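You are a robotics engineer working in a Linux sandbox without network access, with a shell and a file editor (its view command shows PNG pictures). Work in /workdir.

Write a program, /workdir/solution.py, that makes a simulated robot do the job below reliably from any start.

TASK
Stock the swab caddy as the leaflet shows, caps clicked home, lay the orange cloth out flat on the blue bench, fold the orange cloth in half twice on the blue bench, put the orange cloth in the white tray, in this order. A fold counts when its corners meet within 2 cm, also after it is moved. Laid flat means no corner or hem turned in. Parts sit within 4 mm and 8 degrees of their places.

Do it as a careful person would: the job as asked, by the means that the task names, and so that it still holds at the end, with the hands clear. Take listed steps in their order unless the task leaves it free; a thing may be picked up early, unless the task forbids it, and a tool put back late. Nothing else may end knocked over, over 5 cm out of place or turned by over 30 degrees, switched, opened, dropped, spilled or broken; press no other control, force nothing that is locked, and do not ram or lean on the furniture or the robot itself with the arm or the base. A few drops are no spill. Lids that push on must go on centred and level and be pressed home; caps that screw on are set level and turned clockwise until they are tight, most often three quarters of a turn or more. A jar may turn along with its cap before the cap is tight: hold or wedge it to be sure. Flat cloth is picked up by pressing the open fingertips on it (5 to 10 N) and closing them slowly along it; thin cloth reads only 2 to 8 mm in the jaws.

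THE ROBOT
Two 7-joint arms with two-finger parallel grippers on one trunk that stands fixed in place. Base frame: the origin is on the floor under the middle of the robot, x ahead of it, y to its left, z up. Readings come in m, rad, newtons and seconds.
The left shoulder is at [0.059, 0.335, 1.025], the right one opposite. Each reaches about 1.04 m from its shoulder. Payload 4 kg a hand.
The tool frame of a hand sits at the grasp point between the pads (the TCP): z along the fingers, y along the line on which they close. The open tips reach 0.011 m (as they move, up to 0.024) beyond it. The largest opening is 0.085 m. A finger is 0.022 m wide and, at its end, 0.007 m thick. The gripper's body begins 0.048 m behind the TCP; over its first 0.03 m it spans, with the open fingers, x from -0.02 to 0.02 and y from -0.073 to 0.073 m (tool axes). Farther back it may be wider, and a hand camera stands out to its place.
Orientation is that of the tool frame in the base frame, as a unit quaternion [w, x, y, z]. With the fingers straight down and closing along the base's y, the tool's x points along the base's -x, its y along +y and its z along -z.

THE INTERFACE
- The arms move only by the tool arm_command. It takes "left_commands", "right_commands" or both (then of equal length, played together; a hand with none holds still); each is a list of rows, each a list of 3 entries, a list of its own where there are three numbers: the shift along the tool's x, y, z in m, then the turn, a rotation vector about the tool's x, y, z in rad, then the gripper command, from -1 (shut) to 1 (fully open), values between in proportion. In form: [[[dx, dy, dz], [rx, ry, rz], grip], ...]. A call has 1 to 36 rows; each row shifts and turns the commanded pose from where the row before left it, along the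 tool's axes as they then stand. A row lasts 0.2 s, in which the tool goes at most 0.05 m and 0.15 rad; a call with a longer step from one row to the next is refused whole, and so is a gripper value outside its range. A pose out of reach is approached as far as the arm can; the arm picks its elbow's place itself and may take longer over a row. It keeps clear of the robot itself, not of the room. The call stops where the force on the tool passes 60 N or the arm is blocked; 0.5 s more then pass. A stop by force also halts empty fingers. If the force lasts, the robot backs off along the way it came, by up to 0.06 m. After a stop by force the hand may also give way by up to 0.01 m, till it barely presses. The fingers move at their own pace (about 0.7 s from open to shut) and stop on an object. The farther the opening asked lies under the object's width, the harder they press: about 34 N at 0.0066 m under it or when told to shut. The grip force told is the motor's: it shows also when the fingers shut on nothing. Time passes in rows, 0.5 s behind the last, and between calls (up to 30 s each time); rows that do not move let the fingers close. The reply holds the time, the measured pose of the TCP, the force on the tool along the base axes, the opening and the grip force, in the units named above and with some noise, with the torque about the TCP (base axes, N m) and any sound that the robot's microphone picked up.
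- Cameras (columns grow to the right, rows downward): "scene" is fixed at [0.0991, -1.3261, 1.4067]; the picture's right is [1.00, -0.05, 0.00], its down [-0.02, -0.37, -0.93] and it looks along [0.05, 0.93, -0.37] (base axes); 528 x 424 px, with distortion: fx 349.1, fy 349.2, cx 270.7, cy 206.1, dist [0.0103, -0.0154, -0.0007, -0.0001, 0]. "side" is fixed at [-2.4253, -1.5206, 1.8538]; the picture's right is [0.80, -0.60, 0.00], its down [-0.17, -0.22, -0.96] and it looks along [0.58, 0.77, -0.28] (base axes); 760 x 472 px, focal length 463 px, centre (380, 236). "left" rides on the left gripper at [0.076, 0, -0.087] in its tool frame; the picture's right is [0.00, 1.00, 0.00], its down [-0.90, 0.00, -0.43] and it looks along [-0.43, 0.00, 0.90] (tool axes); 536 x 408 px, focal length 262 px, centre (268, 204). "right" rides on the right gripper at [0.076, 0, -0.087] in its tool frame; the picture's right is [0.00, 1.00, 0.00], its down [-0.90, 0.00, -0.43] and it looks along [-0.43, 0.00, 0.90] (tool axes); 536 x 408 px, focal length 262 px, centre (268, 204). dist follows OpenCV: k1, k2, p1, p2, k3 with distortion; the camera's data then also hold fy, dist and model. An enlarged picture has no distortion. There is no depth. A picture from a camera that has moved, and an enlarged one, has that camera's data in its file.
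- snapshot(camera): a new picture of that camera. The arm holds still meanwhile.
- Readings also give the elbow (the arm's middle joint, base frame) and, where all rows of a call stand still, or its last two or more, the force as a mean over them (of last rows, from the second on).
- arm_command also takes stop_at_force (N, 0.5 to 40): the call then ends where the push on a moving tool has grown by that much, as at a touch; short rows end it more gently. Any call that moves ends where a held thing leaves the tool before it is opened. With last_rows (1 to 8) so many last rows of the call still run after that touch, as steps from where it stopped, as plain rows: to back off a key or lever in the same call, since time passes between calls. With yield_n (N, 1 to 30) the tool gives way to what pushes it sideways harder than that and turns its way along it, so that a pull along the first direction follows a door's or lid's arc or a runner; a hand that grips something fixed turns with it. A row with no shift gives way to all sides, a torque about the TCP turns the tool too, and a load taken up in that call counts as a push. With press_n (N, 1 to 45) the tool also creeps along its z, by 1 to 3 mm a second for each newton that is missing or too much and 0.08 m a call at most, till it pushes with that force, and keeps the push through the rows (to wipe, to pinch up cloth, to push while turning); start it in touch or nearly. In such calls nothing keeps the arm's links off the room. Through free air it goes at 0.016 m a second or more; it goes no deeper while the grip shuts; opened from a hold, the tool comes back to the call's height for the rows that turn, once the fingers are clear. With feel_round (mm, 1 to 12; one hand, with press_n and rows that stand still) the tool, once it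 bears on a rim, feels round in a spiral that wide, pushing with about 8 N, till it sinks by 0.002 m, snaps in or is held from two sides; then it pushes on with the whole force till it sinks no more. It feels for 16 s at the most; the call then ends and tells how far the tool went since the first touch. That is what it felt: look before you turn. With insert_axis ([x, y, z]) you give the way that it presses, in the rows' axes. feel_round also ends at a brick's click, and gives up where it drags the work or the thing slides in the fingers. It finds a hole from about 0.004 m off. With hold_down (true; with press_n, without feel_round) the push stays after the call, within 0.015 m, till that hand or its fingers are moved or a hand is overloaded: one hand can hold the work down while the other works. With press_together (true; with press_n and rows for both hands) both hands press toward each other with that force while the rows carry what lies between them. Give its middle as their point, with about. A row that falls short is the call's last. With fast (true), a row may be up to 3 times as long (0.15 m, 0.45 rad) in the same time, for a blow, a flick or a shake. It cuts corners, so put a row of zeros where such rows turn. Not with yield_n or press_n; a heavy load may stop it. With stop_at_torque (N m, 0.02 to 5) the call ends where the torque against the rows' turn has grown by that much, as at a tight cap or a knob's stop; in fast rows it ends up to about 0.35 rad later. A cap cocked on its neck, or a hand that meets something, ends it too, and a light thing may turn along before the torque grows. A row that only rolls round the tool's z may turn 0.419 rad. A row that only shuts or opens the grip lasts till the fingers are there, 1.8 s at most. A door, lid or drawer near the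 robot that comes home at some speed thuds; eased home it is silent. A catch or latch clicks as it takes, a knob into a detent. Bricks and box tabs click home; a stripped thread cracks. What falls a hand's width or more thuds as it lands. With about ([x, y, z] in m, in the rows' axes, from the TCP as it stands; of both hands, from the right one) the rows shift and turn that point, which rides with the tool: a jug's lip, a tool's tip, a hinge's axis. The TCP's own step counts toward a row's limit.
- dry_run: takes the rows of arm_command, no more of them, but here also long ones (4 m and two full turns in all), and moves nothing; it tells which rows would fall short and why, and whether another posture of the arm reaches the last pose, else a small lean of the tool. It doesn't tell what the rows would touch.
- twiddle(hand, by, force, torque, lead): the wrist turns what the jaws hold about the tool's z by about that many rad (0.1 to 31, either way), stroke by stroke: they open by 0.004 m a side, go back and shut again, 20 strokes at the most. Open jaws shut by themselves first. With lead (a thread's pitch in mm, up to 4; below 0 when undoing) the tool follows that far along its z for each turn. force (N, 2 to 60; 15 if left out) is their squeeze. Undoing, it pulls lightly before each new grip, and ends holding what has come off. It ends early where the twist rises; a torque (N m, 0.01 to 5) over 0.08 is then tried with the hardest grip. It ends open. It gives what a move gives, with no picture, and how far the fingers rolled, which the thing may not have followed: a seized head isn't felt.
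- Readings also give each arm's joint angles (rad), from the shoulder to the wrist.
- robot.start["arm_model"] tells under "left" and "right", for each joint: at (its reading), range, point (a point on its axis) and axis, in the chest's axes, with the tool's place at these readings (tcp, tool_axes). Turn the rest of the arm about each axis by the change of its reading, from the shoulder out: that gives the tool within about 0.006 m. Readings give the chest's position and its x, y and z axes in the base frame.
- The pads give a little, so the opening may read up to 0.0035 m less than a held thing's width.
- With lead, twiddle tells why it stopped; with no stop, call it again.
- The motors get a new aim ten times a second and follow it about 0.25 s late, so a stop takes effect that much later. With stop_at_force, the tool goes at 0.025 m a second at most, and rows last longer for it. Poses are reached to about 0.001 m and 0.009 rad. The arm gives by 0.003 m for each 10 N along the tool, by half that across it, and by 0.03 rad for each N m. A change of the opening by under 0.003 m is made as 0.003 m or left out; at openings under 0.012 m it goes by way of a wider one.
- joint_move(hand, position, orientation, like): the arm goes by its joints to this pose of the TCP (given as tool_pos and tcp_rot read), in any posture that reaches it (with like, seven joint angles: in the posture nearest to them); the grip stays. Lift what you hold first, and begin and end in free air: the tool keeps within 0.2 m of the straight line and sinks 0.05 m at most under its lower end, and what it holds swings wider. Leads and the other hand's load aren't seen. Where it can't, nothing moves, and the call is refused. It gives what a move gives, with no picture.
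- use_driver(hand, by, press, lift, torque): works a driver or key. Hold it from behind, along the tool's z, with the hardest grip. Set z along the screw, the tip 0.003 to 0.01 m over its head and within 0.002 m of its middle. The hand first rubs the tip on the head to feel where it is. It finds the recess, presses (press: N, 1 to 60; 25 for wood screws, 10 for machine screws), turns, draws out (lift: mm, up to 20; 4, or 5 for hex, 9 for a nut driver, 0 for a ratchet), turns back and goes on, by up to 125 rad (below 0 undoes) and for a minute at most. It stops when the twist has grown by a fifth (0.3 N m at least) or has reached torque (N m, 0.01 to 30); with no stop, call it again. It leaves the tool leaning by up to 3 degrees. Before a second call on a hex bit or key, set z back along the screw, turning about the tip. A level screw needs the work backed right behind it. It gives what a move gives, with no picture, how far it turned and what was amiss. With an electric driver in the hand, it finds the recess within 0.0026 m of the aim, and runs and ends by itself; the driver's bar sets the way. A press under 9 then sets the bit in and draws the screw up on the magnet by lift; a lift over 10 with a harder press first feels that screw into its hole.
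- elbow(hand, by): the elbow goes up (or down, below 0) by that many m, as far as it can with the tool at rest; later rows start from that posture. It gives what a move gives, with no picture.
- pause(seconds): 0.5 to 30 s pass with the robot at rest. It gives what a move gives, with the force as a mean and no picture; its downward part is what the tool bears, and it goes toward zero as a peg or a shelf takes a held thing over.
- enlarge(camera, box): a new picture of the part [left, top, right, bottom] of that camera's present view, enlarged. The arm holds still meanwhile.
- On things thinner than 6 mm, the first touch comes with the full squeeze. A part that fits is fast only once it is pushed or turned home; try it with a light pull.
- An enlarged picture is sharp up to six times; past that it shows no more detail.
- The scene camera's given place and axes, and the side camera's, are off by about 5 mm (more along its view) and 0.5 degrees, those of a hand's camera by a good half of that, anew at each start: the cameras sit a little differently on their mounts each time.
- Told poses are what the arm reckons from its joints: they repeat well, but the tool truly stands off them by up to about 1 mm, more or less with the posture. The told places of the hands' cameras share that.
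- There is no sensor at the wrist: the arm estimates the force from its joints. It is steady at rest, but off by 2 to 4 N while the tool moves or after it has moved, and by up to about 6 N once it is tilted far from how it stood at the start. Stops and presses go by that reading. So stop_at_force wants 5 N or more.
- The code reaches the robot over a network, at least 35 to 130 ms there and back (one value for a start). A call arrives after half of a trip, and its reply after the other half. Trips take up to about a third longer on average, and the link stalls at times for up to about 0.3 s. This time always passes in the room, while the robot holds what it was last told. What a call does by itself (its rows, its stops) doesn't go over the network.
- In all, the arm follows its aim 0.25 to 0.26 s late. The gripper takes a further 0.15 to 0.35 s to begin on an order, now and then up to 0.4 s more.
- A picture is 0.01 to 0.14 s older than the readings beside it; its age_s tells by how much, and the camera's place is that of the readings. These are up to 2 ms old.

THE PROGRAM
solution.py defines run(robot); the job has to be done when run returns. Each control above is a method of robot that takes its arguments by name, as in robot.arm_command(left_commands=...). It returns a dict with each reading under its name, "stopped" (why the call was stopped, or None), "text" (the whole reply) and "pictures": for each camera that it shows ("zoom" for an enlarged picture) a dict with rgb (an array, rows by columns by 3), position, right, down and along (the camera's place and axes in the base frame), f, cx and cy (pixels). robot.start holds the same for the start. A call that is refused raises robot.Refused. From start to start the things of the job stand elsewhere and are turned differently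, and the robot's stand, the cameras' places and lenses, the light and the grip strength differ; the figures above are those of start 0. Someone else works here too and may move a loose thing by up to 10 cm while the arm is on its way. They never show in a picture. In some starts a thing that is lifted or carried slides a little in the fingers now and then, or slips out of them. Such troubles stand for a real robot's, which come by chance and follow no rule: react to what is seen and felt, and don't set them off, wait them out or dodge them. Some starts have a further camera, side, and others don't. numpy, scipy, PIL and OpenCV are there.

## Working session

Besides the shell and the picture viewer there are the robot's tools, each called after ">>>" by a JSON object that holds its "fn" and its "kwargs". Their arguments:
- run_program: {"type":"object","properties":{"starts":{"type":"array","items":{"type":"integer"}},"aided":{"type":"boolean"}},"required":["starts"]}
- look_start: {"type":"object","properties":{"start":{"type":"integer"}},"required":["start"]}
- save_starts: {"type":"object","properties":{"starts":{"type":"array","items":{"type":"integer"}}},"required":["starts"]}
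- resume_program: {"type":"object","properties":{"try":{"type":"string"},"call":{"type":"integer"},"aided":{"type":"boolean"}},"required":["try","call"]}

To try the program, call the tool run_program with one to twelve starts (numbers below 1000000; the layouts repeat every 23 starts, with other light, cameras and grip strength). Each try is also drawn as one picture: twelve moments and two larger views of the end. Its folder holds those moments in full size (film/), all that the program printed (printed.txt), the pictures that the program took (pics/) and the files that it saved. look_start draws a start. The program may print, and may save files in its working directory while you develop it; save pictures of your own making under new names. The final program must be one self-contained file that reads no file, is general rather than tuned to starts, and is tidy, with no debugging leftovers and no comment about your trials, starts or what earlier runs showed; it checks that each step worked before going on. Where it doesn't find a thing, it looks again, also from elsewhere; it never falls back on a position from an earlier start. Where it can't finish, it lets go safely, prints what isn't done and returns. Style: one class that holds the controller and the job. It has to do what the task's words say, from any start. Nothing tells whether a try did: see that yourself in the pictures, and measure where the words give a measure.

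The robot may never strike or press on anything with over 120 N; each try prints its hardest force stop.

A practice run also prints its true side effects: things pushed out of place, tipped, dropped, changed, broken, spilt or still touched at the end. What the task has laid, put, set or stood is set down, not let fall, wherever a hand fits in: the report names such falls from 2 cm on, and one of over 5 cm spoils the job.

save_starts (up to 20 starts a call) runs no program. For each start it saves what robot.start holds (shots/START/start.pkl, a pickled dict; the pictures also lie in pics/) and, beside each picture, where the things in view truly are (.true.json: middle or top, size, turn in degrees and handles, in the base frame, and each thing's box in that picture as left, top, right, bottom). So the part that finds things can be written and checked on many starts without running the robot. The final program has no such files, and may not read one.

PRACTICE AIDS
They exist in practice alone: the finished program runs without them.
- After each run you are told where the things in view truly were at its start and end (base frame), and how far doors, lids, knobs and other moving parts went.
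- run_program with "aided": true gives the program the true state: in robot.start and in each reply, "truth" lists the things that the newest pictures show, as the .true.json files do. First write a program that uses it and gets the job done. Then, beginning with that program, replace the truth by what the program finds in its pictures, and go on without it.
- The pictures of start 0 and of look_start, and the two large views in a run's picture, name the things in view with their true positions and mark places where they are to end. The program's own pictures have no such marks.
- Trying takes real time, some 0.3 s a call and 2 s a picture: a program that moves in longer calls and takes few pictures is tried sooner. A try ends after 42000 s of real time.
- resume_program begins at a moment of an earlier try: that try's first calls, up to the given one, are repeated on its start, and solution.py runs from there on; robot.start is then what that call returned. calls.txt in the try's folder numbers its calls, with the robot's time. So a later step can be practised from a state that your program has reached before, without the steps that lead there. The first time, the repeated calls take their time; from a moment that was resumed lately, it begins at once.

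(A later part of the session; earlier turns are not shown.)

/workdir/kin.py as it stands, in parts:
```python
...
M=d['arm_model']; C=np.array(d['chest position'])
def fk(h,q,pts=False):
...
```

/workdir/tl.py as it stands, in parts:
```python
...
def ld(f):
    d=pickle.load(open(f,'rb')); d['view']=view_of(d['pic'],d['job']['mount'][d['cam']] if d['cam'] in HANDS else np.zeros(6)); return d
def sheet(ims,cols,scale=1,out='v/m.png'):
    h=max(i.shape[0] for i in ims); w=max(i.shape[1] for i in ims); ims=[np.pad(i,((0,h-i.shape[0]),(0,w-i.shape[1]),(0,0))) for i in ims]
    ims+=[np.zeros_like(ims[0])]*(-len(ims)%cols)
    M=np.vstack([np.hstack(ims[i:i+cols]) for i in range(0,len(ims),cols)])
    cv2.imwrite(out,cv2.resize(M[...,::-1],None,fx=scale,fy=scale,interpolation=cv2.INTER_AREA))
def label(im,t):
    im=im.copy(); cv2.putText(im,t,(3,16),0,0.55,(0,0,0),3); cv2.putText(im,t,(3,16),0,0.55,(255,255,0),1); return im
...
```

```bash
cd /workdir && cat x_cl.py && cat x1.py && cat x2.py && cat runs/041_start1/log.txt | cut -c1-260 && cat tl.py sh.py kin.py ed.py
```

```text
def C(job, tag='', snap=None):
    if snap: job.robot.snapshot(camera=snap)
    for t in job.robot.truth or []:
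        if t['name']=='orange cloth':
            note('TRUE',tag,str(np.round(np.array(t['own_corners'])*1000-[0,0,740]).astype(int).tolist()).replace(' ',''),'open',t['lies_open'],'top',round(t['top_z']*1000-740), {k:v for k,v in t.items() if k not in ('name','centre','corners','top_z','own_corners','lies_open','box')} or '')
            return np.array(t['own_corners'])
def adopt(job):
    for h in HANDS: job.opening[h]=job.state[h+'_opening'] if job.state[h+'_grip_force']<5 else 0.0
    job.bench=0.74
def shot(job,hand,target,radius,tag):
    _STACK.append(tag); v=job.look(hand,np.array(target),radius); _STACK.pop(); return C(job,tag)
def pairs(c,P):
    note('PAIRS',*['%.0f/%.0f'%(1000*length((c[i]-c[j])[:2]),1000*length(c[i]-c[j])) for i,j in P])
def sides(job,c,tag,ks):
    job.park(*HANDS)
    for k in ks:
        h='right' if c[k][1]<0 else 'left'; a=attitude(-40*SIDE[h],50); tg=at_height(c[k],0.75)
        job.move(h,within_reach(h,viewpoint(tg,a,0.3,130),a)); shot(job,h,tg,0.06,tag); job.park(h)
def pretend(job,stocked=True):
    job.bench=0.74; job.caddy=np.array([.81,.29,.782,0.]); job.stocked=list(LEAFLET) if stocked else []; job.holders=[(np.array([-0.21,-0.086]),0.076),(np.array([-0.21,-0.032]),0.076)]
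def after_see(o,job):
    C(job,'seen')
    if o is not None:
        b=fit_rectangle(o); note('NOTE area %.3f'%(area_of(o)/0.09),'sides',np.round(1000*length(b-np.roll(b,-1,0))),'gaps',np.round([1000*length(o-q).min() for q in b]),'front %.3f lane %.3f'%(job.front,job.lane()))
DEV.update(after_see_cloth=after_see, after_stretch=lambda r,job: note('NOTE chord',r))
SWEEP=0; ROUNDS=3
DEV.update(after_see_beside=lambda o,job,h: C(job,'beside'))
def slide(job,hand,spot,goal,turn,spin=0,press=4):
    job.opening[hand]=0.085; a=attitude(spin-turn/2); z=job.bench+fingertip_depth(0.085)
    job.move(hand,within_reach(hand,at_height(spot,z+0.12),a),(at_height(spot,z+0.03),a)); job.move(hand,(at_height(spot,z+0.005),a),step=0.012)
    job.play({hand:[job.row(hand)]*3},press_n=press); z=job.pose(hand)[0][2]; note('NOTE slide z',z-job.bench)
    job.move(hand,(at_height(goal,z),attitude(spin+turn/2)),step=0.012,press_n=press); job.shift(hand,0.05*UP,step=0.02)
def present(job,o,over=0.022):
    b=fit_rectangle(o); mid=(b[0]+b[1])/2; turn=angle_between(b[0]-b[1],[0,1]); spot=mid+turned(np.array([0.11,0]),-turn)
    note('NOTE present',mid,turn); slide(job,'right',spot,[job.front-over+0.11,job.lane()],turn)
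def face_pose(h,x,y,z,lean=55,back=0.0,yaw=0):
    a=attitude(SIDE[h]*(90-yaw),lean,-SIDE[h]*yaw); R=rotation_of(a)
    return np.array([x,y,0.74+z])-(fingertip_depth(0)+back)*R.apply(UP),a
def face_grasp(job,ys,x,lean=55,yaw=0):
    job.opening.update(left=0.045,right=0.045)
    job.move_both({h:face_pose(h,x,ys[h]+0.05*SIDE[h],0.1,lean,0.04,yaw) for h in HANDS},{h:face_pose(h,x,ys[h],0.001,lean,0.05,yaw) for h in HANDS})
    _STACK.append('pre'); job.look('left'); _STACK.pop()
    job.move_both({h:face_pose(h,x,ys[h],0.001,lean,0,yaw) for h in HANDS},step=0.012)
    job.set_opening(HANDS,0.0); note('NOTE faces',[job.state[h+'_opening'] for h in HANDS],[job.state[h+'_force'] for h in HANDS],[job.fingertips(h) for h in HANDS]); C(job,'gripped','right')
def main(job):
    pretend(job,False); adopt(job)
    o=job.see_cloth(); present(job,o); o=job.see_cloth(); b=fit_rectangle(o); note('NOTE box',b)
    job.park(*HANDS); h='right'; job.opening[h]=0
    job.move(h,face_pose(h,0.49,-0.3,0.1),face_pose(h,0.48,-0.3,-0.015)); job.feel(h,*face_pose(h,0.54,-0.3,-0.015)); note('NOTE edge',job.fingertips(h),job.state[h+'_force'])
    job.move(h,face_pose(h,0.46,-0.3,-0.015),face_pose(h,0.46,-0.3,0.1))
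    face_grasp(job,{'left':b[0,1]-0.014,'right':b[1,1]+0.014},job.front-0.014)
DEV.update(main=main,first=46)
MODE='A'
> see_cloth
  #47 t134.3 l [0.4793, 0.3399, 0.9998] F[0.4, 1.6, -0.5] op 0.0851 r [0.4796, -0.3382, 1.0013] F[-0.7, -1.7, 0.9] op 0.0848  
  #48 t136.8 r [0.6296, -0.0294, 1.1088] F[0.3, -1.7, -0.1] op 0.0848  
  #50 pic 0050_see_cloth
< see_cloth <(554, 2)>
TRUE seen [[840,-159,11],[551,-130,1],[605,163,1],[841,117,1]] open 0.92 top 25 
NOTE area 0.871 sides [294. 291. 294. 291.] gaps [14.  4. 14. 42.] front 0.516 lane -0.025
NOTE present [0.5683 0.0144] 8.02
#51 t141.6 r [0.677, -0.0025, 0.7816] F[-0.6, -0.2, 2.6] op 0.0848  
#52 t142.8 r [0.6769, -0.0012, 0.7558] F[0.7, -0.8, 1.6] op 0.0848  
#53 t144.0 r [0.6768, -0.001, 0.7534] F[1.8, -2.2, 1.7] op 0.0848 press_n=4  
NOTE slide z 0.0134
#54 t146.0 r [0.6035, -0.0248, 0.7511] F[2.8, 0.1, 4.4] op 0.0851 press_n=4  
#55 t147.2 r [0.604, -0.0241, 0.8008] F[-0.2, -0.8, 3.5] op 0.0848  
> see_cloth
  #56 t151.1 l [0.4802, 0.3401, 1.0001] F[0.8, 1.2, 0.5] op 0.0851 r [0.4799, -0.3394, 0.9995] F[0.6, -1.6, 1.4] op 0.0848  
  #57 t153.9 r [0.6296, -0.0305, 1.1096] F[0.8, -0.8, 1.8] op 0.0848  
  #59 pic 0059_see_cloth
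< see_cloth <(570, 2)>
TRUE seen [[784,-183,12],[497,-149,1],[549,142,1],[826,94,1]] open 0.97 top 17 
NOTE area 0.913 sides [294. 293. 294. 293.] gaps [12.  5. 11. 11.] front 0.516 lane -0.025
NOTE box [[ 0.5341  0.1402] [ 0.4913 -0.1505] [ 0.7815 -0.1933] [ 0.8243  0.0975]]
#60 t158.1 l [0.4803, 0.3403, 1.0] F[0.2, 0.1, 1.3] op 0.0851 r [0.481, -0.3404, 1.0008] F[1.3, -0.3, 2.2] op 0.0848  
#61 t161.5 r [0.4735, -0.313, 0.9005] F[0.2, -0.5, 3.2] op 0.0000  
#62 t166.0 r [0.4792, -0.3123, 0.8875] F[0.8, -0.7, 1.3] op 0.0000 stop_at_force=6  
NOTE edge [ 0.4952 -0.3123  0.8693] (0.8, -0.7, 1.3)
#63 t166.8 r [0.4791, -0.3122, 0.8864] F[0.5, -0.9, 1.3] op 0.0000  
#64 t171.7 l [0.4775, 0.3283, 0.9914] F[0.6, 0.7, 0.1] op 0.0452 r [0.4799, -0.3084, 0.8873] F[-1.1, -1.1, 2.0] op 0.0448  
  #66 pic 0066_pre
#67 t173.9 l [0.4788, 0.3147, 0.9763] F[1.4, 1.5, -0.8] op 0.0452 r [0.4815, -0.3034, 0.8834] F[-0.1, -0.3, 1.8] op 0.0448  
#68 t175.3 l [0.4778, 0.3155, 0.9763] F[1.3, 1.4, -0.5] op 0.0000 r [0.4812, -0.3032, 0.8834] F[0.3, -0.4, 1.9] op 0.0000  
NOTE faces (0, 0) ((1.3, 1.4, -0.5), (0.3, -0.4, 1.9)) ([0.4843 0.3154 0.953 ], [ 0.4974 -0.3032  0.8654])
#69 pic 0069_top
TRUE gripped [[784,-183,12],[497,-149,1],[549,142,1],[826,94,1]] open 0.97 top 17 
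import sys,pickle,glob,time; sys.path.insert(0,'src')
from lib import *
np.set_printoptions(precision=1,suppress=True,linewidth=190)
def ld(f):
    d=pickle.load(open(f,'rb')); d['view']=view_of(d['pic'],d['job']['mount'][d['cam']] if d['cam'] in HANDS else np.zeros(6)); return d
def sheet(ims,cols,scale=1,out='v/m.png'):
    h=max(i.shape[0] for i in ims); w=max(i.shape[1] for i in ims); ims=[np.pad(i,((0,h-i.shape[0]),(0,w-i.shape[1]),(0,0))) for i in ims]
    ims+=[np.zeros_like(ims[0])]*(-len(ims)%cols)
    M=np.vstack([np.hstack(ims[i:i+cols]) for i in range(0,len(ims),cols)])
    cv2.imwrite(out,cv2.resize(M[...,::-1],None,fx=scale,fy=scale,interpolation=cv2.INTER_AREA))
def label(im,t):
    im=im.copy(); cv2.putText(im,t,(3,16),0,0.55,(0,0,0),3); cv2.putText(im,t,(3,16),0,0.55,(255,255,0),1); return im
def hide_caddy(v,m,caddy=np.array([.81,.29,.782,0])):
    pts=np.concatenate([from_caddy(caddy,grid([-.045,.045],[-.105,.105]))+dz*UP for dz in (0.005,-0.036)]); m=np.uint8(m)
    cv2.fillConvexPoly(m,cv2.convexHull(np.int32(project(v,pts))),0); return m
def draw_corners(v,o,cs,z=0.742,truth=None):
    im=v.rgb.copy(); cv2.polylines(im,[np.int32(project(v,at_height(o,z)))],True,(255,0,255),1)
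    for c in cs:
        p=np.int32(project(v,at_height(c.tip,z))); cv2.line(im,p,np.int32(project(v,at_height(c.tip+0.02*c.inward,z))),(0,0,255),1)
        cv2.putText(im,'%.0f'%c.angle,p+[-10,-4],0,0.45,(0,0,0),1)
    for t in truth or []:
        for k,q in enumerate(t.get('own_corners',[])):
            p=np.int32(project(v,q)); cv2.circle(im,p,3,(255,0,0),-1); cv2.putText(im,str(k),p+[4,12],0,0.45,(200,0,0),1)
    return im
import sys; from tl import *
run=sys.argv[1]; cols=int(sys.argv[2]); sc=float(sys.argv[3]); fs=sorted(glob.glob(f'runs/{run}*/*.pkl'))
if len(sys.argv)>4: fs=[f for f in fs if int(sys.argv[4])<=int(f.split('/')[-1][:4])<=int(sys.argv[5])]
if len(sys.argv)>6: fs=[f for f in fs if any(k in f.split('/')[-1] for k in sys.argv[6].split(','))]
ims=[]
for f in fs:
    d=ld(f); v=d['view']; im=v.rgb
    if 'see_cloth' in f or 'sight_corner' in f or 'see_beside' in f:
        o=outline_of(v,hide_caddy(v,orange_mask(v.rgb)),0.742)
        if o is not None: im=draw_corners(v,o,find_corners(o),truth=d['truth'])
    ims.append(label(im[:260] if 'see_cloth' in f or 'see_beside' in f else im,f.split('_start')[1][:-4]))
sheet(ims,cols,sc)
import numpy as np,pickle
from scipy.spatial.transform import Rotation as Rot
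from scipy.optimize import least_squares
from base import *
d=pickle.load(open('/workdir/shots/0/start.pkl','rb'))
M=d['arm_model']; C=np.array(d['chest position'])
def fk(h,q,pts=False):
    m=M[h]; R=np.eye(3); t=np.zeros(3); P=[]
    for i in range(7):
        a=np.array(m['axis'][i]); a/=np.linalg.norm(a); p=np.array(m['point'][i])
        P.append(R@p+t+C)
        Ri=Rot.from_rotvec(a*(q[i]-m['at'][i])).as_matrix()
        t=R@(p-Ri@p)+t; R=R@Ri
    pos=R@np.array(m['tcp'])+t+C; Rt=R@np.array(m['tool_axes']).T
    return (pos,Rt,P) if pts else (pos,Rt)
def ik(h,p,R,q0=None):
    m=M[h]; rg=np.array(m['range']); q0=np.array(m['at'] if q0 is None else q0)
    def f(q):
        a,b=fk(h,q); return np.r_[a-p,0.3*Rot.from_matrix(b@R.as_matrix().T).as_rotvec(),0.001*(q-q0)]
    r=least_squares(f,np.clip(q0,rg[:,0]+1e-3,rg[:,1]-1e-3),bounds=(rg[:,0],rg[:,1]))
    return r.x,np.linalg.norm(r.fun[:6])
if __name__=='__main__':
    p,R,P=fk('left',M['left']['at'],True); print(p,R,[np.linalg.norm(P[i+1]-P[i]) for i in range(6)],np.linalg.norm(p-P[5]),P[1])
def sub(f,a,b):
    s=open('src/'+f).read(); assert s.count(a)==1,(f,s.count(a),a); open('src/'+f,'w').write(s.replace(a,b))
def between(f,a,b,new):
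    s=open('src/'+f).read(); i=s.index(a); j=s.index(b,i+1) if b else len(s); open('src/'+f,'w').write(s[:i]+new+s[j:])
```

```bash
cd /workdir && cat src/5_stock.py src/9_end.py
```

```text
    # ------------------------------------------------------------ finding the caddy and its parts

    def find_caddy(self, hand):
        """Finds the caddy, feels its height and calibrates the hand's camera on its edges."""
        for y in (0.3, 0.05, 0.55):
            self.move(hand, ([0.6, y * SIDE[hand], 1.04], attitude(0, 20)))
            view = self.look(hand)
            self.caddy = rough_caddy(view, np.arange(0.66, 0.9, 0.015))
            if self.caddy is not None:
                break
        else:
            raise Unfinished("the caddy was not found")
        pictures = [view.picture] + self.circle_caddy(hand, 22)
        self.caddy, self.mount[hand], _ = fit_caddy(pictures, self.caddy, self.mount[hand], True, True)
        angles = attitude(self.caddy[3], 20)
        edge = rotation_of(angles).apply([-0.011, 0, fingertip_depth(0)])
        spot = from_caddy(self.caddy, [-0.018, 0.028]) - edge
        self.opening[hand] = 0.0
        self.travel(hand, spot + 0.03 * UP, angles, self.caddy[2] + 0.15)
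        if self.feel(hand, spot - 0.025 * UP, angles):
            raise Unfinished("the caddy was not felt where it was seen")
        self.caddy[2] = self.pose(hand)[0][2] + edge[2]
        self.caddy, self.mount[hand], _ = fit_caddy(pictures, self.caddy, self.mount[hand], True)
        self.bench = self.caddy[2] - CADDY_HEIGHT - BOARD_THICKNESS
        self.shift(hand, 0.03 * UP)

    def circle_caddy(self, hand, lean):
        """Three pictures of the caddy, between which the hand turns its camera round."""
        toward = bearing(self.caddy[:3] - shoulder(hand))
        pictures = []
        for spin in (80, 0, -80):
            angles = attitude(toward + SIDE[hand] * spin, lean, toward)
            self.move(hand, (viewpoint(self.caddy[:3], angles, 0.27, 120), angles))
            pictures.append(self.look(hand, self.caddy[:3], 0.12).picture)
        return pictures

    def calibrate(self, hand):
        """Calibrates a further hand's camera on the caddy."""
        _, mount, share = fit_caddy(self.circle_caddy(hand, 36), self.caddy, self.mount[hand], True)
        if share > 0.3:
            self.mount[hand] = mount
        self.park(hand)

    def track_caddy(self, view, hand):
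        """Corrects the caddy's pose from a picture, and with it what stands on its board; False if it is unclear."""
        caddy, _, share = fit_caddy([view.picture], self.caddy, self.mount[hand])
        if share < 0.3:
            rough = rough_caddy(view, [self.caddy[2]])
            if rough is not None:
                caddy, _, share = fit_caddy([view.picture], rough, self.mount[hand])
        if share < 0.3:
            return False
        for thing in self.loose:
            thing.foot = at_height(from_caddy(caddy, to_caddy(self.caddy, thing.foot)), thing.foot[2])
        self.caddy = caddy
        return True

    def seat(self, kind, hole):
        """Where a part's foot is once it is home."""
        return from_caddy(self.caddy, HOLES[hole]) + (PARTS[kind].seat - HOLE_DEPTH) * UP

    def survey(self, hand, aside=0.0):
        """Looks from three sides for the parts that are not in the caddy yet."""
        middle = from_caddy(self.caddy, BOARD_MIDDLE) + [-0.025, aside, 0]
        self.opening[hand] = FULL_OPENING
        views = []
        for tilt in (0, 25, -25):
            angles = np.array([0.0, 16.0, tilt])
            self.travel(hand, viewpoint(middle, angles, 0.38, 135), angles, self.bench + 0.2)
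            views.append(self.look(hand, middle, 0.19))
        if not aside:
            self.track_caddy(views[0], hand)
            self.grey = board_grey(views[0], self.caddy)
        spots = on_ground(self.caddy, middle[:2] + grid(np.arange(-0.16, 0.2, 0.003), np.arange(-0.24, 0.24, 0.003)))
        spots = spots[(np.abs(to_caddy(self.caddy, spots)) > np.add(CADDY_HALF, 0.005)).any(1)]
        for view in views:
            self.tell_colours(view)
            for image in view.maps.values():
                image *= above_fingers(view)
            for kind, hole in self.stocked:
                blank_out(view, kind, self.seat(kind, hole), UP)
        self.loose = []
        for kind in PARTS:
            for _ in range(sum(step[0] == kind and step not in self.stocked for step in LEAFLET)):
                trials = [find_part(views, kind, spots, lying) for lying in (False, True)]
                thing = max(trials, key=lambda trial: trial.score - 0.1 * trial.lying)
                if thing.score > 0.35:
                    self.loose.append(thing)
                    for view in views:
                        blank_out(view, kind, thing.foot, thing.axis)
        self.holders = self.holders or [(to_caddy(self.caddy, thing.foot), PARTS[thing.kind].holder)
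                                        for thing in self.loose if PARTS[thing.kind].holder and not thing.lying]

    def tell_colours(self, view):
        """Gives a picture its colour maps, allowing for its exposure."""
        ground = view.rgb[..., 1][above_fingers(view) & ~yellow_mask(view.rgb)]
        exposure = np.clip(np.median(ground) / self.grey[1], 0.75, 1.1) if len(ground) else 1.0
        view.maps = colour_maps(view, self.grey * exposure)

    def locate(self, hand, kind):
        """A loose part of this kind: the one last seen, else one found on the board or beside it."""
        for aside in (None, 0.0, -0.25, 0.2):
            if aside is not None:
                self.survey(hand, aside)
            things = [thing for thing in self.loose if thing.kind == kind]
            if things:
                return max(things, key=lambda thing: thing.foot[1])
        raise Unfinished(f"the {kind} was not found")

    def sight(self, hand, thing):
        """Corrects a part's pose from close by; False if it is no longer there."""
        part = PARTS[thing.kind]
        if thing.lying:
            view = self.look(hand, thing.foot + part.length / 2 * thing.axis, part.length / 2 + 0.015)
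            self.tell_colours(view)
            middle = thing.foot + sum(part.bands[0][:2]) / 2 * thing.axis
            spots = on_ground(self.caddy, middle[:2] + grid(*[np.arange(-0.01, 0.0101, 0.002)] * 2))
            found = find_part([view], thing.kind, spots, True)
            if found.score < 0.5 or found.axis @ thing.axis < 0.9:
                return False
            thing.foot, thing.axis = found.foot, found.axis
            return True
        view = self.look(hand, thing.foot + part.length * UP, part.width / 2 + 0.016)
        foot = find_rim(view, thing.kind, thing.foot, 0.008)
        thing.foot = thing.foot if foot is None else foot
        return foot is not None

    def is_home(self, hand, kind, hole):
        """Whether the part is seen in its place in the caddy."""
        seat, angles = self.seat(kind, hole), attitude(0, 20)
        top = seat + PARTS[kind].length * UP
        self.travel(hand, viewpoint(top, angles, 0.19, 120), angles, self.bench + 0.18)
        view = self.look(hand, top - 0.015 * UP, 0.04)
        if PARTS[kind].rims:
            return find_rim(view, kind, seat, 0.005) is not None
        self.tell_colours(view)
        return find_part([view], kind, seat + at_height(grid([-0.002, 0.002], [-0.002, 0.002]), 0.0), False).score > 0.3

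    # ------------------------------------------------------------ stocking the caddy

    def obstacles(self, but=None):
        """What stands on the bench, as upright cylinders: rows of x, y, radius and top."""
        ground = self.caddy[2] - CADDY_HEIGHT
        rows = [np.r_[self.caddy[:2], 5.0, ground - 0.008]]
        rows += [np.r_[from_caddy(self.caddy, [0, y])[:2], 0.042, self.caddy[2]] for y in np.linspace(-0.07, 0.07, 5)]
        standing = [(kind, self.seat(kind, hole)) for kind, hole in self.stocked]
        for thing in self.loose:
            part = PARTS[thing.kind]
            if thing is but:
                continue
            if thing.lying:
                rows += [np.r_[(thing.foot + t * thing.axis)[:2], part.width / 2, thing.foot[2] + part.width / 2]
                         for t in np.linspace(0, part.length, 8)]
            else:
                standing.append((thing.kind, thing.foot))
        rows += [np.r_[foot[:2], PARTS[kind].width / 2, foot[2] + PARTS[kind].length] for kind, foot in standing]
        rows += [np.r_[from_caddy(self.caddy, spot)[:2], 0.012, ground + top] for spot, top in self.holders]
        if self.tray is not None:
            rim = grid(*[np.linspace(-1, 1, 15)] * 2)
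            rows += [np.r_[x, y, 0.003, z] for x, y, z in from_caddy(self.tray, rim[np.abs(rim).max(1) == 1] * TRAY_HALF)]
        return np.array(rows)

    def hold_position(self, thing, foot, axis, angles):
        """The TCP position for holding a part that has this foot and axis."""
        part = PARTS[thing.kind]
        beyond = min(0.012, part.width / 2 - 0.0035) if thing.lying else 0.012
        return foot + part.grasp * axis - rotation_of(angles).apply(UP) * (fingertip_depth(part.width) - beyond)

    def room(self, hand, thing, foot, axis, angles, opening, obstacles):
        """How good a hold is, in mm: its clearance as far as that matters, less what it lacks in reach."""
        position = self.hold_position(thing, foot, axis, angles)
        others = obstacles[(length(obstacles[:, :2] - foot[:2]) > 0.006) | (obstacles[:, 2] > 0.03)]
        free = clearance(rotation_of(angles).apply(hand_points(opening)) + position, others)
        beyond = max(overreach(hand, position + rise * UP, angles) for rise in (0.0, 0.03 if thing.lying else 0.12))
        return 1000 * (min(free, 0.004) - 0.004 - 2 * max(beyond, 0.0))

    def plan_transfer(self, hand, thing, seat, obstacles):
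        """The hand's attitudes for taking and for seating a part, or None if no hold is free and within reach."""
        width = PARTS[thing.kind].width
        spins = self.caddy[3] + np.arange(-90, 91, 10)
        if thing.lying:
            takes = [(lean, spin_along(thing.axis), lean - 90) for lean in (80, 70, 60)]
        else:
            takes = [(lean, spin, lean) for lean in (20, 25, 30) for spin in spins]
        puts = {(lean, spin): self.room(hand, thing, seat, UP, attitude(spin, lean), width + 0.007, obstacles)
                for lean in {take[0] for take in takes}
                for spin in (self.caddy[3:] if thing.kind == "brush" else spins)}
        best_value, best = -np.inf, None
        for lean, spin, slant in takes:
            take = self.room(hand, thing, thing.foot, thing.axis, attitude(spin, slant), width + 0.012, obstacles)
            for (put_lean, put_spin), put in puts.items():
                value = take + put - abs(slant) / 3 - abs(put_spin) / 30 - abs(put_spin - spin) / 4 * (not thing.lying)
                if put_lean == lean and min(take, put) > -5 and value > best_value:
                    best_value, best = value, (attitude(spin, slant), attitude(put_spin, lean))
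        return best

    def take(self, hand, thing, angles):
        """Comes down on a part in stages, looking again at each, and grips it; False if that failed."""
        part = PARTS[thing.kind]

        def hold(rise=0.0):
            turn = (bearing(thing.axis) - angles[0] + 180) % 360 - 180 if thing.lying else 0.0
            aligned = attitude(angles[0] + turn, angles[1:] @ heading(angles[0]))
            return self.hold_position(thing, thing.foot, thing.axis, aligned) + rise * UP, aligned

        self.opening[hand] = part.width + 0.012
        over = self.bench + 0.16
        if thing.lying:
            lookout = attitude(angles[0], 15, 0)
            self.travel(hand, viewpoint(thing.foot + part.length / 2 * thing.axis, lookout, 0.24, 150), lookout, over)
            if not self.sight(hand, thing):
                return False
            self.move(hand, within_reach(hand, *hold(over - hold()[0][2])))
            rises = [0.03, 0.0]
        else:
            self.travel(hand, *hold(over - hold()[0][2]), over)
            if not self.sight(hand, thing):
                return False
            rises = [rise for rise in (part.length - part.grasp + 0.03, 0.0) if hold(rise)[0][2] < over - 0.02]
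        for rise in rises:
            self.move(hand, (at_height(hold()[0], self.pose(hand)[0][2]), self.pose(hand)[1]))
            self.feel(hand, *hold(rise))
            if self.pose(hand)[0][2] > hold(rise + 0.006)[0][2]:
                return False
            if (rise or not thing.lying) and not self.sight(hand, thing):
                return False
        if not thing.lying:
            self.move(hand, hold())
        self.set_opening([hand], 0.0)
        self.note_grip(hand, thing.foot, thing.axis)
        return self.holds(hand, thing.kind)

    def holds(self, hand, kind):
        return -0.005 < self.state[hand + "_opening"] - PARTS[kind].width < 0.003

    def note_grip(self, hand, foot, axis):
        """Remembers how the held part sits in the tool frame."""
        position, angles = self.pose(hand)
        self.held = rotation_of(angles).inv().apply([foot - position, axis])

    def carry(self, hand, thing, foot, angles):
        """Carries the held part's foot to a place, no higher than its way needs; False if it was lost."""
        here, now = self.pose(hand)
        position = foot - rotation_of(angles).apply(self.held[0])
        obstacles = self.obstacles(thing)
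        points = np.r_[hand_points(PARTS[thing.kind].width), body_points(thing.kind, *self.held)]
        for over in np.arange(max(here[2] + 0.02, position[2]), here[2] + 0.3, 0.005):
            way = [within_reach(hand, at_height(here, over), now), within_reach(hand, at_height(position, over), angles)]
            if all(clearance(rotation_of(pose[3:]).apply(points) + pose[:3], obstacles) > 0.008
                   for pose in np.linspace(np.concatenate(way[0]), np.concatenate(way[1]), 16)):
                break
        self.move(hand, (here + 0.012 * UP, now), *way, (position, angles), step=0.025)
        return self.holds(hand, thing.kind)

    def set_down(self, hand, thing, foot, angles):
        """Sets the held part down with its foot here and lets go."""
        if self.carry(hand, thing, foot + (PARTS[thing.kind].holder * (not thing.lying) + 0.01) * UP, angles):
            self.feel(hand, foot - rotation_of(angles).apply(self.held[0]) - 0.015 * UP, angles)
        self.let_go(hand, thing.kind)

    def let_go(self, hand, kind):
        """Opens just enough to free the part and withdraws."""
        self.set_opening([hand], max(PARTS[kind].width + 0.007, self.opening[hand]))
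        position, angles = self.pose(hand)
        position = position + 0.02 * UP - 0.03 * rotation_of(angles).apply(UP) * (length(angles[1:]) > 45)
        self.move(hand, (position, angles), within_reach(hand, at_height(position, self.bench + 0.18), angles))

    def bring_nearer(self, hand, thing, seat):
        """Lays a lying part at a free spot from which it can be stood up in the caddy."""
        part, obstacles = PARTS[thing.kind], self.obstacles(thing)
        slant = max((0, 10, -10, 20, -20, 30, -30, 40, -40), key=lambda lean: self.room(
            hand, thing, thing.foot, thing.axis, attitude(spin_along(thing.axis), lean), part.width + 0.012, obstacles))
        axis, angles = at_height(heading(self.caddy[3]), 0.0), attitude(self.caddy[3], slant)
        spots = from_caddy(self.caddy, grid([-0.16, -0.13], np.arange(-0.2, 0.21, 0.01)))
        for spot in spots[np.argsort(length(spots - thing.foot))]:
            ends = on_ground(self.caddy, body_points(thing.kind, spot - part.grasp * axis, axis, margin=0.003))
            laid = SimpleNamespace(kind=thing.kind, axis=axis, lying=True,
                                   foot=at_height(spot - part.grasp * axis, ends[0, 2] + part.width / 2))
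            if (np.ptp(ends[:, 2]) == 0 and clearance(ends, obstacles[1:]) > 0.005
                    and self.room(hand, laid, laid.foot, axis, angles, part.width + 0.007, obstacles) > -3
                    and self.plan_transfer(hand, laid, seat, obstacles)):
                if self.take(hand, thing, attitude(spin_along(thing.axis), slant)):
                    self.set_down(hand, thing, laid.foot, angles)
                return
        raise Unfinished(f"there is no room to take the {thing.kind}")

    def aim(self, hand, thing, hole, angles):
        """From beside its hole, the pose that seats the held part, by what the camera shows of both."""
        part, seat = PARTS[thing.kind], self.seat(thing.kind, hole)
        if not thing.lying:
            self.track_caddy(self.look(hand), hand)
            seat = self.seat(thing.kind, hole)
            position, now = self.pose(hand)
            top = position + rotation_of(now).apply(self.held[0] + part.length * self.held[1])
            view = self.look(hand, (top + seat + (part.mouth - part.seat) * UP) / 2, 0.04)
            self.note_grip(hand, *find_held(view, thing.kind, top - part.length * UP, at_height(heading(now[0]), 0.0)))
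            host = find_rim(view, part.host, self.seat(part.host, hole), 0.004) if part.host else None
            seat = seat if host is None else at_height(host, seat[2])
        upright = Rotation.from_rotvec(np.cross(rotation_of(angles).apply(self.held[1]), UP)) * rotation_of(angles)
        return seat - upright.apply(self.held[0]), attitude_of(upright)

    def insert(self, hand, thing, hole, angles):
        """Lowers the held part into its place, trying beside it where it catches; False if it did not get home."""
        part = PARTS[thing.kind]
        depth = part.mouth - part.seat
        beside = (depth + 0.012) * UP - at_height(0.018 * heading(angles[0]), 0.0)
        self.clicked = False
        for nudge in 0.001 * np.array([(0, 0), (0, 0), (1.5, 0), (-1.5, 0), (0, 1.5), (0, -1.5), (3, 0), (-3, 0)]):
            if not self.carry(hand, thing, self.seat(thing.kind, hole) + beside, angles):
                return False
            home, upright = self.aim(hand, thing, hole, angles)
            home[:2] += nudge
            for _ in range(2):
                self.move(hand, (home + (depth + 0.012) * UP, upright))
            for force in (TOUCH_FORCE, 11):
                if self.pose(hand)[0][2] > home[2] + 0.003:
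                    self.feel(hand, home - 0.025 * UP, upright, force)
            if thing.lying and self.pose(hand)[0][2] > home[2] + depth / 2:
                self.play({hand: [self.row(hand)] * 3}, press_n=8, feel_round=5,
                          insert_axis=rotation_of(upright).inv().apply(-UP).tolist())
            if self.pose(hand)[0][2] < home[2] + depth / 2:
                if not part.host or self.press_home(hand) or self.pose(hand)[0][2] < home[2] + 0.001:
                    return True
            self.move(hand, (at_height(self.pose(hand)[0], home[2] + depth + 0.012), upright), step=0.015)
        return False

    def press_home(self, hand):
        """Pushes the held cap straight down, giving way sideways, till it clicks; False if it did not."""
        to_tool = rotation_of(self.pose(hand)[1]).inv()
        pushed = np.zeros(3)
        while not self.clicked and pushed[2] > -0.05 and self.state[hand + "_force"][2] < 48:
            push = at_height(np.clip(0.0005 * np.array(self.state[hand + "_force"][:2]), -0.003, 0.003), -0.007)
            if not self.play({hand: [self.row(hand, to_tool.apply(push)), self.row(hand), self.row(hand)]}):
                return self.clicked
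            pushed += push
        self.play({hand: [self.row(hand, to_tool.apply(-pushed / 4))] * 4})
        return self.clicked

    def stock_part(self, hand, kind, hole):
        """One attempt at one step of the leaflet; True if the part is then seen in its place."""
        thing = self.locate(hand, kind)
        plan = self.plan_transfer(hand, thing, self.seat(kind, hole), self.obstacles(thing))
        done = False
        if plan is not None:
            taken = self.take(hand, thing, plan[0])
            if taken and not self.insert(hand, thing, hole, plan[1]) and self.holds(hand, kind):
                self.set_down(hand, thing, thing.foot, plan[0])
            else:
                self.let_go(hand, kind)
                done = taken and self.is_home(hand, kind, hole)
        elif thing.lying:
            self.bring_nearer(hand, thing, self.seat(kind, hole))
        self.loose = [other for other in self.loose if done and other is not thing]
        return done

    def stock_caddy(self):
        hand = "left"
        self.get_ready(hand)
        self.find_caddy(hand)
        for kind, hole in LEAFLET:
            if not any(self.stock_part(hand, kind, hole) for _ in range(6)):
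                raise Unfinished(f"the {kind} is not home in the caddy")
            self.stocked.append((kind, hole))

    # ------------------------------------------------------------ the job

    def run(self):
        try:
            self.stock_caddy()
        except Unfinished as reason:
            print("Not done:", reason)
        self.move("left", ([0.6, 0.29, 1.04], attitude(0, 20)))
        self.look("left")


def run(robot):
    Job(robot).run()
```

```bash
cd /workdir && cat base.py | head -30; python3 -c "
from kin import *
np.set_printoptions(precision=3,suppress=True,linewidth=200)
for h in ('left','right'):
    m=M[h]; print(h, np.array(m['range']).T); print(np.array(m['at'])); print(np.array(m['point'])); print(np.array(m['axis']))
m=M['left']; q=np.array(m['at'])
for e in np.linspace(m['range'][3][0],m['range'][3][1],13):
    q[3]=e; p,R,P=fk('left',q,True); print(round(e,2), np.linalg.norm(P[5]-P[1]).round(3))
"
```

```text
import numpy as np, cv2, pickle
from scipy.spatial.transform import Rotation as Rot
np.set_printoptions(precision=4,suppress=True,linewidth=160)
def rot_of(q): return Rot.from_quat([q[1],q[2],q[3],q[0]])
def quat_of(R):
    q=R.as_quat(); return [float(q[3]),float(q[0]),float(q[1]),float(q[2])]
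DOWN=rot_of([0,1,0,0])
def unit(a): return np.array([np.cos(np.radians(a)),np.sin(np.radians(a))])
def ang(v): return float(np.degrees(np.arctan2(v[1],v[0])))
def att(spin,tilt=0,heading=None): return np.r_[spin,tilt*unit(spin if heading is None else heading)]
def rot(a): return Rot.from_rotvec([a[2],-a[1],0],degrees=True)*Rot.from_euler('z',a[0],degrees=True)*DOWN
def att_of(R):
    z=R.apply([0,0,1]); t=np.degrees(np.arctan2(np.hypot(z[0],z[1]),-z[2])); l=t*unit(ang(z))
    x=(Rot.from_rotvec([l[1],-l[0],0],degrees=True).inv()*R).apply([1,0,0]); return np.r_[ang(x),l]
def grip_of(w): return float(np.clip(w/0.085*2-1,-1,1))
def reach(h,p,a):
    w=np.array(p)-0.3095*rot(a).apply([0,0,1]); return np.linalg.norm(w-[0.059,0.335 if h=='left' else -0.335,1.025])
LIKE=[-0.1,0.5,-0.6,1.4,0.3,1.1,-0.5]
class B:
    def __init__(s,robot):
        s.r=robot; s.last=robot.start; s.n=0; s.truth=robot.start.get('truth')
        s.grip={h:(grip_of(robot.start[h+'_opening']) if robot.start[h+'_grip_force']<5 else -1) for h in ('left','right')}
    def pose(s,h): return np.array(s.last[h+'_tool_pos']),att_of(rot_of(s.last[h+'_tcp_rot']))
    def rows2(s,ways,step=0.04,turn=0.13):
        hands=sorted({h for w in ways for h in w}); cur={h:s.pose(h) for h in hands}; out={h:[] for h in hands}
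        for w in ways:
            seg={};n=1
            for h in hands:
                p,a=cur[h]; t=w.get(h,(None,None))
                p1=p if t[0] is None else np.array(t[0],float); a1=a if t[1] is None else np.array(t[1],float)
left [[-3.054 -2.199 -3.054  0.035 -3.054 -2.042 -3.054]
 [ 3.054  2.199  3.054  2.531  3.054  2.042  3.054]]
[-0.134  0.495 -0.732  1.337  0.327  1.43   2.559]
[[ 0.06   0.33  -0.128]
 [ 0.059  0.335  0.   ]
 [ 0.158  0.355  0.185]
 [ 0.254  0.363  0.372]
 [ 0.423  0.244  0.345]
 [ 0.51   0.187  0.33 ]
 [ 0.51   0.187  0.163]]
[[ 0.     0.    -1.   ]
 [-0.134  0.991  0.   ]
 [ 0.471  0.064  0.88 ]
 [ 0.483  0.816 -0.318]
 [ 0.827 -0.544 -0.14 ]
 [ 0.55   0.835  0.   ]
 [-0.     0.    -1.   ]]
right [[-3.054 -2.199 -3.054  0.035 -3.054 -2.042 -3.054]
 [ 3.054  2.199  3.054  2.531  3.054  2.042  3.054]]
[-0.357  0.33  -1.027  1.486  0.282  1.483  2.47 ]
[[ 0.06  -0.33  -0.128]
 [ 0.058 -0.335  0.   ]
 [ 0.12  -0.365  0.199]
 [ 0.18  -0.384  0.4  ]
 [ 0.339 -0.25   0.383]
 [ 0.421 -0.184  0.374]
 [ 0.421 -0.184  0.207]]
[[ 0.     0.     1.   ]
 [ 0.349  0.937  0.   ]
 [-0.304  0.113 -0.946]
 [-0.578  0.767  0.277]
 [-0.78  -0.619  0.087]
 [-0.622  0.783 -0.   ]
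 [-0.001 -0.     1.   ]]
0.03 0.735
0.24 0.729
0.45 0.716
0.66 0.695
0.87 0.667
1.07 0.632
1.28 0.59
1.49 0.543
1.7 0.489
1.91 0.431
2.11 0.37
2.32 0.305
2.53 0.24
```

View /workdir/start0/pics/000_scene.png

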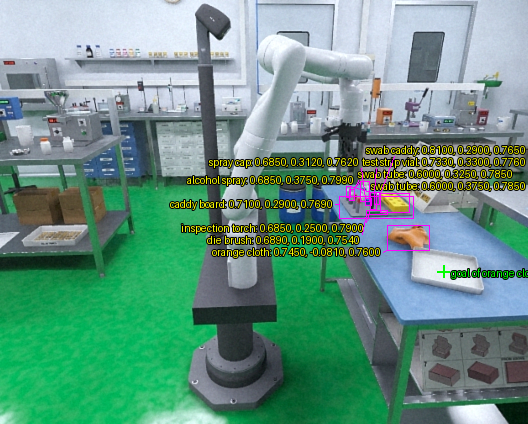

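```bash
cd /workdir && ls old; ls runs | awk -F_ '{print $1}' | uniq -c | tr '\n' ' '; ls runs/028_start0 | head -20; for r in 025 026 027 028 029 030; do echo == $r; ls -d runs/${r}*; done; cat runs/028_start0/printed.txt | cut -c1-200 | head -30
```

```text
e1.py
e10.py
e2.py
e3.py
e4.py
e5.py
e6.py
e7.py
e8.py
e9.py
m1.py
m2.py
t.py
t_cal.py
t_cal2.py
t_cal3.py
t_cal4.py
t_hand.py
t_sur.py
vis.py
      1 003       1 004       1 005       1 006       1 007       1 008       1 009       1 010       1 011       1 012       1 013       1 014       1 015       1 016       1 017       1 018       1 019       4 020       8 021       2 022      10 023       4 024       1 025       1 026       1 027       1 028       1 029       1 030       1 031       1 032       6 033       1 034       1 035       1 036       1 037       2 038       2 039       4 040       1 041 0067_a.pkl
0071_top.pkl
0074_p.pkl
0075_top.pkl
0078_top.pkl
0081_p.pkl
0082_top.pkl
0084_m.pkl
0086_m.pkl
0091_z.pkl
0095_s.pkl
0099_s.pkl
calls.txt
film
film.png
log.txt
pics
printed.txt
solution.py
== 025
runs/025_start0
== 026
runs/026_start0
== 027
runs/027_start0
== 028
runs/028_start0
== 029
runs/029_start0
== 030
runs/030_start0
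```

```bash
cd /workdir; for r in 026 027 028; do echo == $r; awk '/^def main/,0' runs/${r}_start0/solution.py | cut -c1-260 | head -32; done; grep -E "TRUE|PAIRS|NOTE" runs/028_start0/log.txt | cut -c1-170
```

```text
== 026
def main(job):
    adopt(job); c=over(job,'a')
    a=attitude(-60,55); 
    job.opening['right']=0.0
    # drag the cloth a bit to the right so that the left corners are clear of the board
    job.move('right',tip_pose([0.65,-0.11],attitude(0,0),z=0.80),tip_pose([0.65,-0.11],attitude(0,0),z=0.745))
    job.move('right',tip_pose([0.65,-0.11],attitude(0,0),z=0.740),tip_pose([0.675,-0.13],attitude(0,0),z=0.740),step=0.005)
    job.shift('right',0.05*UP); c=over(job,'a')
    a=attitude(60,55); tg=at_height(c[3],0.745)
    job.move('right',(viewpoint(tg,a,0.27,130),a)); c=shot(job,'right',tg,0.05,'b'); dev_sq(c,3)
    d=unit((c[3]-c.mean(0))[:2]); an=attitude(-40,0)
    job.opening['left']=0.0
    p0=c[3,:2]-0.03*d
    job.move('left',tip_pose(p0,an,z=0.86),tip_pose(p0,an,z=0.746))
    job.move('left',tip_pose(p0+0.034*d,an,z=0.744),tip_pose(p0+0.034*d,an,z=0.738),step=0.005); shot(job,'right',tg,0.05,'c')
    job.shift('left',0.04*UP,step=0.01); c=shot(job,'right',tg,0.05,'d'); dev_sq(c,3)
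    p0=c[3,:2]-0.004*d
    job.move('left',tip_pose(p0,an,z=0.76),tip_pose(p0,an,z=0.738),step=0.01); job.robot.pause(seconds=5); shot(job,'right',tg,0.05,'e')
    job.shift('left',0.04*UP,step=0.01); c=shot(job,'right',tg,0.05,'f'); dev_sq(c,3)
    # c0 with the right hand: closing along the diagonal
    over(job,'g')
    a=attitude(-60,55); tg=at_height(c[0],0.745)
    job.move('left',(viewpoint(tg,a,0.27,130),a)); c=shot(job,'left',tg,0.05,'h'); dev_sq(c,0)
    d=unit((c.mean(0)-c[0])[:2])
    for spin,ins,w in ((bearing(d)-90,0.006,0.03),(bearing(d),0.016,0.026)):
        an=attitude(spin,0); q=c[0,:2]+ins*d; job.opening['right']=w
        job.move('right',tip_pose(q,an,w,0.80),tip_pose(q,an,w,0.743)); close_on(job,'right',w); shot(job,'left',tg,0.05,'i')
        job.shift('right',0.04*UP,step=0.01); shot(job,'left',tg,0.05,'j')
        job.shift('right',-0.035*UP,step=0.01); job.set_opening(['right'],0.02); job.shift('right',0.05*UP); c=shot(job,'left',tg,0.05,'k'); dev_sq(c,0)
    over(job,'l')
DEV.update(main=main,first=64)
== 027
def main(job):
    adopt(job); fold_far(job,MODE)
DEV.update(main=main,first=64)
MODE='B'
== 028
def main(job):
    adopt(job); fold_far(job,MODE)
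DEV.update(main=main,first=64)
MODE='D'
TRUE a [[544,-133,7],[826,-137,1],[846,139,3],[566,143,19]] open 0.97 top 19 
TRUE pinched [[559,-146,7],[822,-126,1],[853,136,3],[574,131,19]] open 0.97 top 19 
TRUE p [[561,-147,7],[822,-112,6],[853,135,3],[574,131,19]] open 0.95 top 20 
TRUE pre [[561,-147,7],[822,-112,6],[853,135,3],[574,131,19]] open 0.95 top 20 
TRUE pinched [[568,-132,7],[822,-112,6],[849,125,2],[590,144,19]] open 0.94 top 20 
TRUE p [[567,-132,7],[822,-112,6],[848,110,4],[592,145,19]] open 0.92 top 20 
TRUE lifted [[567,-132,7],[822,-112,6],[848,110,4],[592,145,19]] open 0.92 top 20 
TRUE mid [[565,-144,7],[706,-133,109],[729,123,108],[612,129,19]] open 0.55 top 129 
TRUE down [[574,-146,1],[588,-126,9],[611,137,10],[605,141,2]] open 0.49 top 18 
TRUE z [[571,-146,1],[563,-127,14],[577,138,14],[601,147,11]] open 0.53 top 16 
PAIRS 21/24 26/26
TRUE s [[571,-146,1],[563,-127,14],[577,138,14],[601,147,11]] open 0.53 top 16 
TRUE s [[571,-146,1],[563,-127,14],[577,138,14],[601,147,11]] open 0.53 top 16 
```

```bash
cd /workdir && awk '/^def fold_far/,/^def main/' runs/028_start0/solution.py | cut -c1-260; grep -E "TRUE|PAIRS|NOTE" runs/027_start0/log.txt | cut -c1-120 | tail -6; python3 - <<'E'
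from tl import *
ims=[label(ld(f)['view'].rgb,f[-12:-4]) for f in sorted(glob.glob('runs/028_start0/*.pkl'))[-6:]]
sheet(ims,3,0.8)
E
```

```text
def fold_far(job,mode):
    c=over(job,'a'); K={'left':(2,3),'right':(1,0)}; A0={}; A1={}; S={}; G={}
    job.move_both({h:([0.72,0.15*SIDE[h],0.88],attitude(0,20)) for h in HANDS})
    for h in ('right','left'):
        s=SIDE[h]; c=C(job,'pre',h) if h=='left' else c; k,t=K[h]; d=unit((c.mean(0)-c[k])[:2]); hem=unit((c[3-k]-c[k])[:2]); side=unit((c[t]-c[k])[:2])
        if mode=='A': q=c[k,:2]+0.016*d; w=0.026; A0[h]=attitude(45*s,20); A1[h]=attitude(-45*s,40)
        if mode=='B': q=c[k,:2]+0.008*hem+0.010*side; w=0.03; A0[h]=attitude(0,20); A1[h]=attitude(0,45)
        if mode=='D': q=c[k,:2]+0.010*d; w=0.036; A0[h]=attitude(-45*s,25); A1[h]=attitude(-135*s,50,-45*s)
        pinch_at(job,h,q,A0[h],w); S[h]=q; C(job,'pinched',h)
        job.shift(h,[0,-0.015*s,0.01])
        shot(job,h,at_height(q,0.75),0.04,'p')
    c=C(job,'lifted','scene'); stages=[]
    mid=(c[0]+c[3])[:2]/2; across=unit((c[3]-c[0])[:2]); fwd=np.array([across[1],-across[0]]); half=0.128
    for t in np.linspace(0.1,1,10):
        r=0.14+0.128*np.cos(np.pi*t); z=0.747+0.10*np.sin(np.pi*t)
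        stages.append({h:tip_pose(mid+r*fwd+SIDE[h]*half*across,A0[h]+(A1[h]-A0[h])*t,0.0,z) for h in HANDS})
    job.move_both(*stages[:5],step=0.02); _STACK.append('m'); job.robot.enlarge(camera='scene',box=[350,170,470,290]); _STACK.pop(); C(job,'mid')
    job.move_both(*stages[5:],step=0.02); _STACK.append('m'); job.robot.enlarge(camera='scene',box=[350,170,470,290]); _STACK.pop(); C(job,'down')
    job.set_opening(HANDS,0.02)
    job.move_both({h:(job.pose(h)[0]-0.04*rotation_of(job.pose(h)[1]).apply(UP),job.pose(h)[1]) for h in HANDS},step=0.02)
    c=over(job,'z'); pairs(c,[(1,0),(2,3)]); sides(job,c,'s',[0,3])
def main(job):
TRUE mid [[546,-125,7],[706,-131,115],[727,115,109],[603,146,19]] open 0.53 top 128 
TRUE down [[545,-124,1],[579,-116,16],[600,133,8],[594,155,13]] open 0.43 top 29 
TRUE z [[545,-125,1],[581,-112,6],[602,133,5],[594,154,14]] open 0.44 top 23 
PAIRS 38/39 22/24
TRUE s [[545,-125,1],[581,-112,6],[602,133,5],[594,154,14]] open 0.44 top 23 
TRUE s [[545,-125,1],[581,-112,6],[602,133,5],[594,154,14]] open 0.44 top 23 
```

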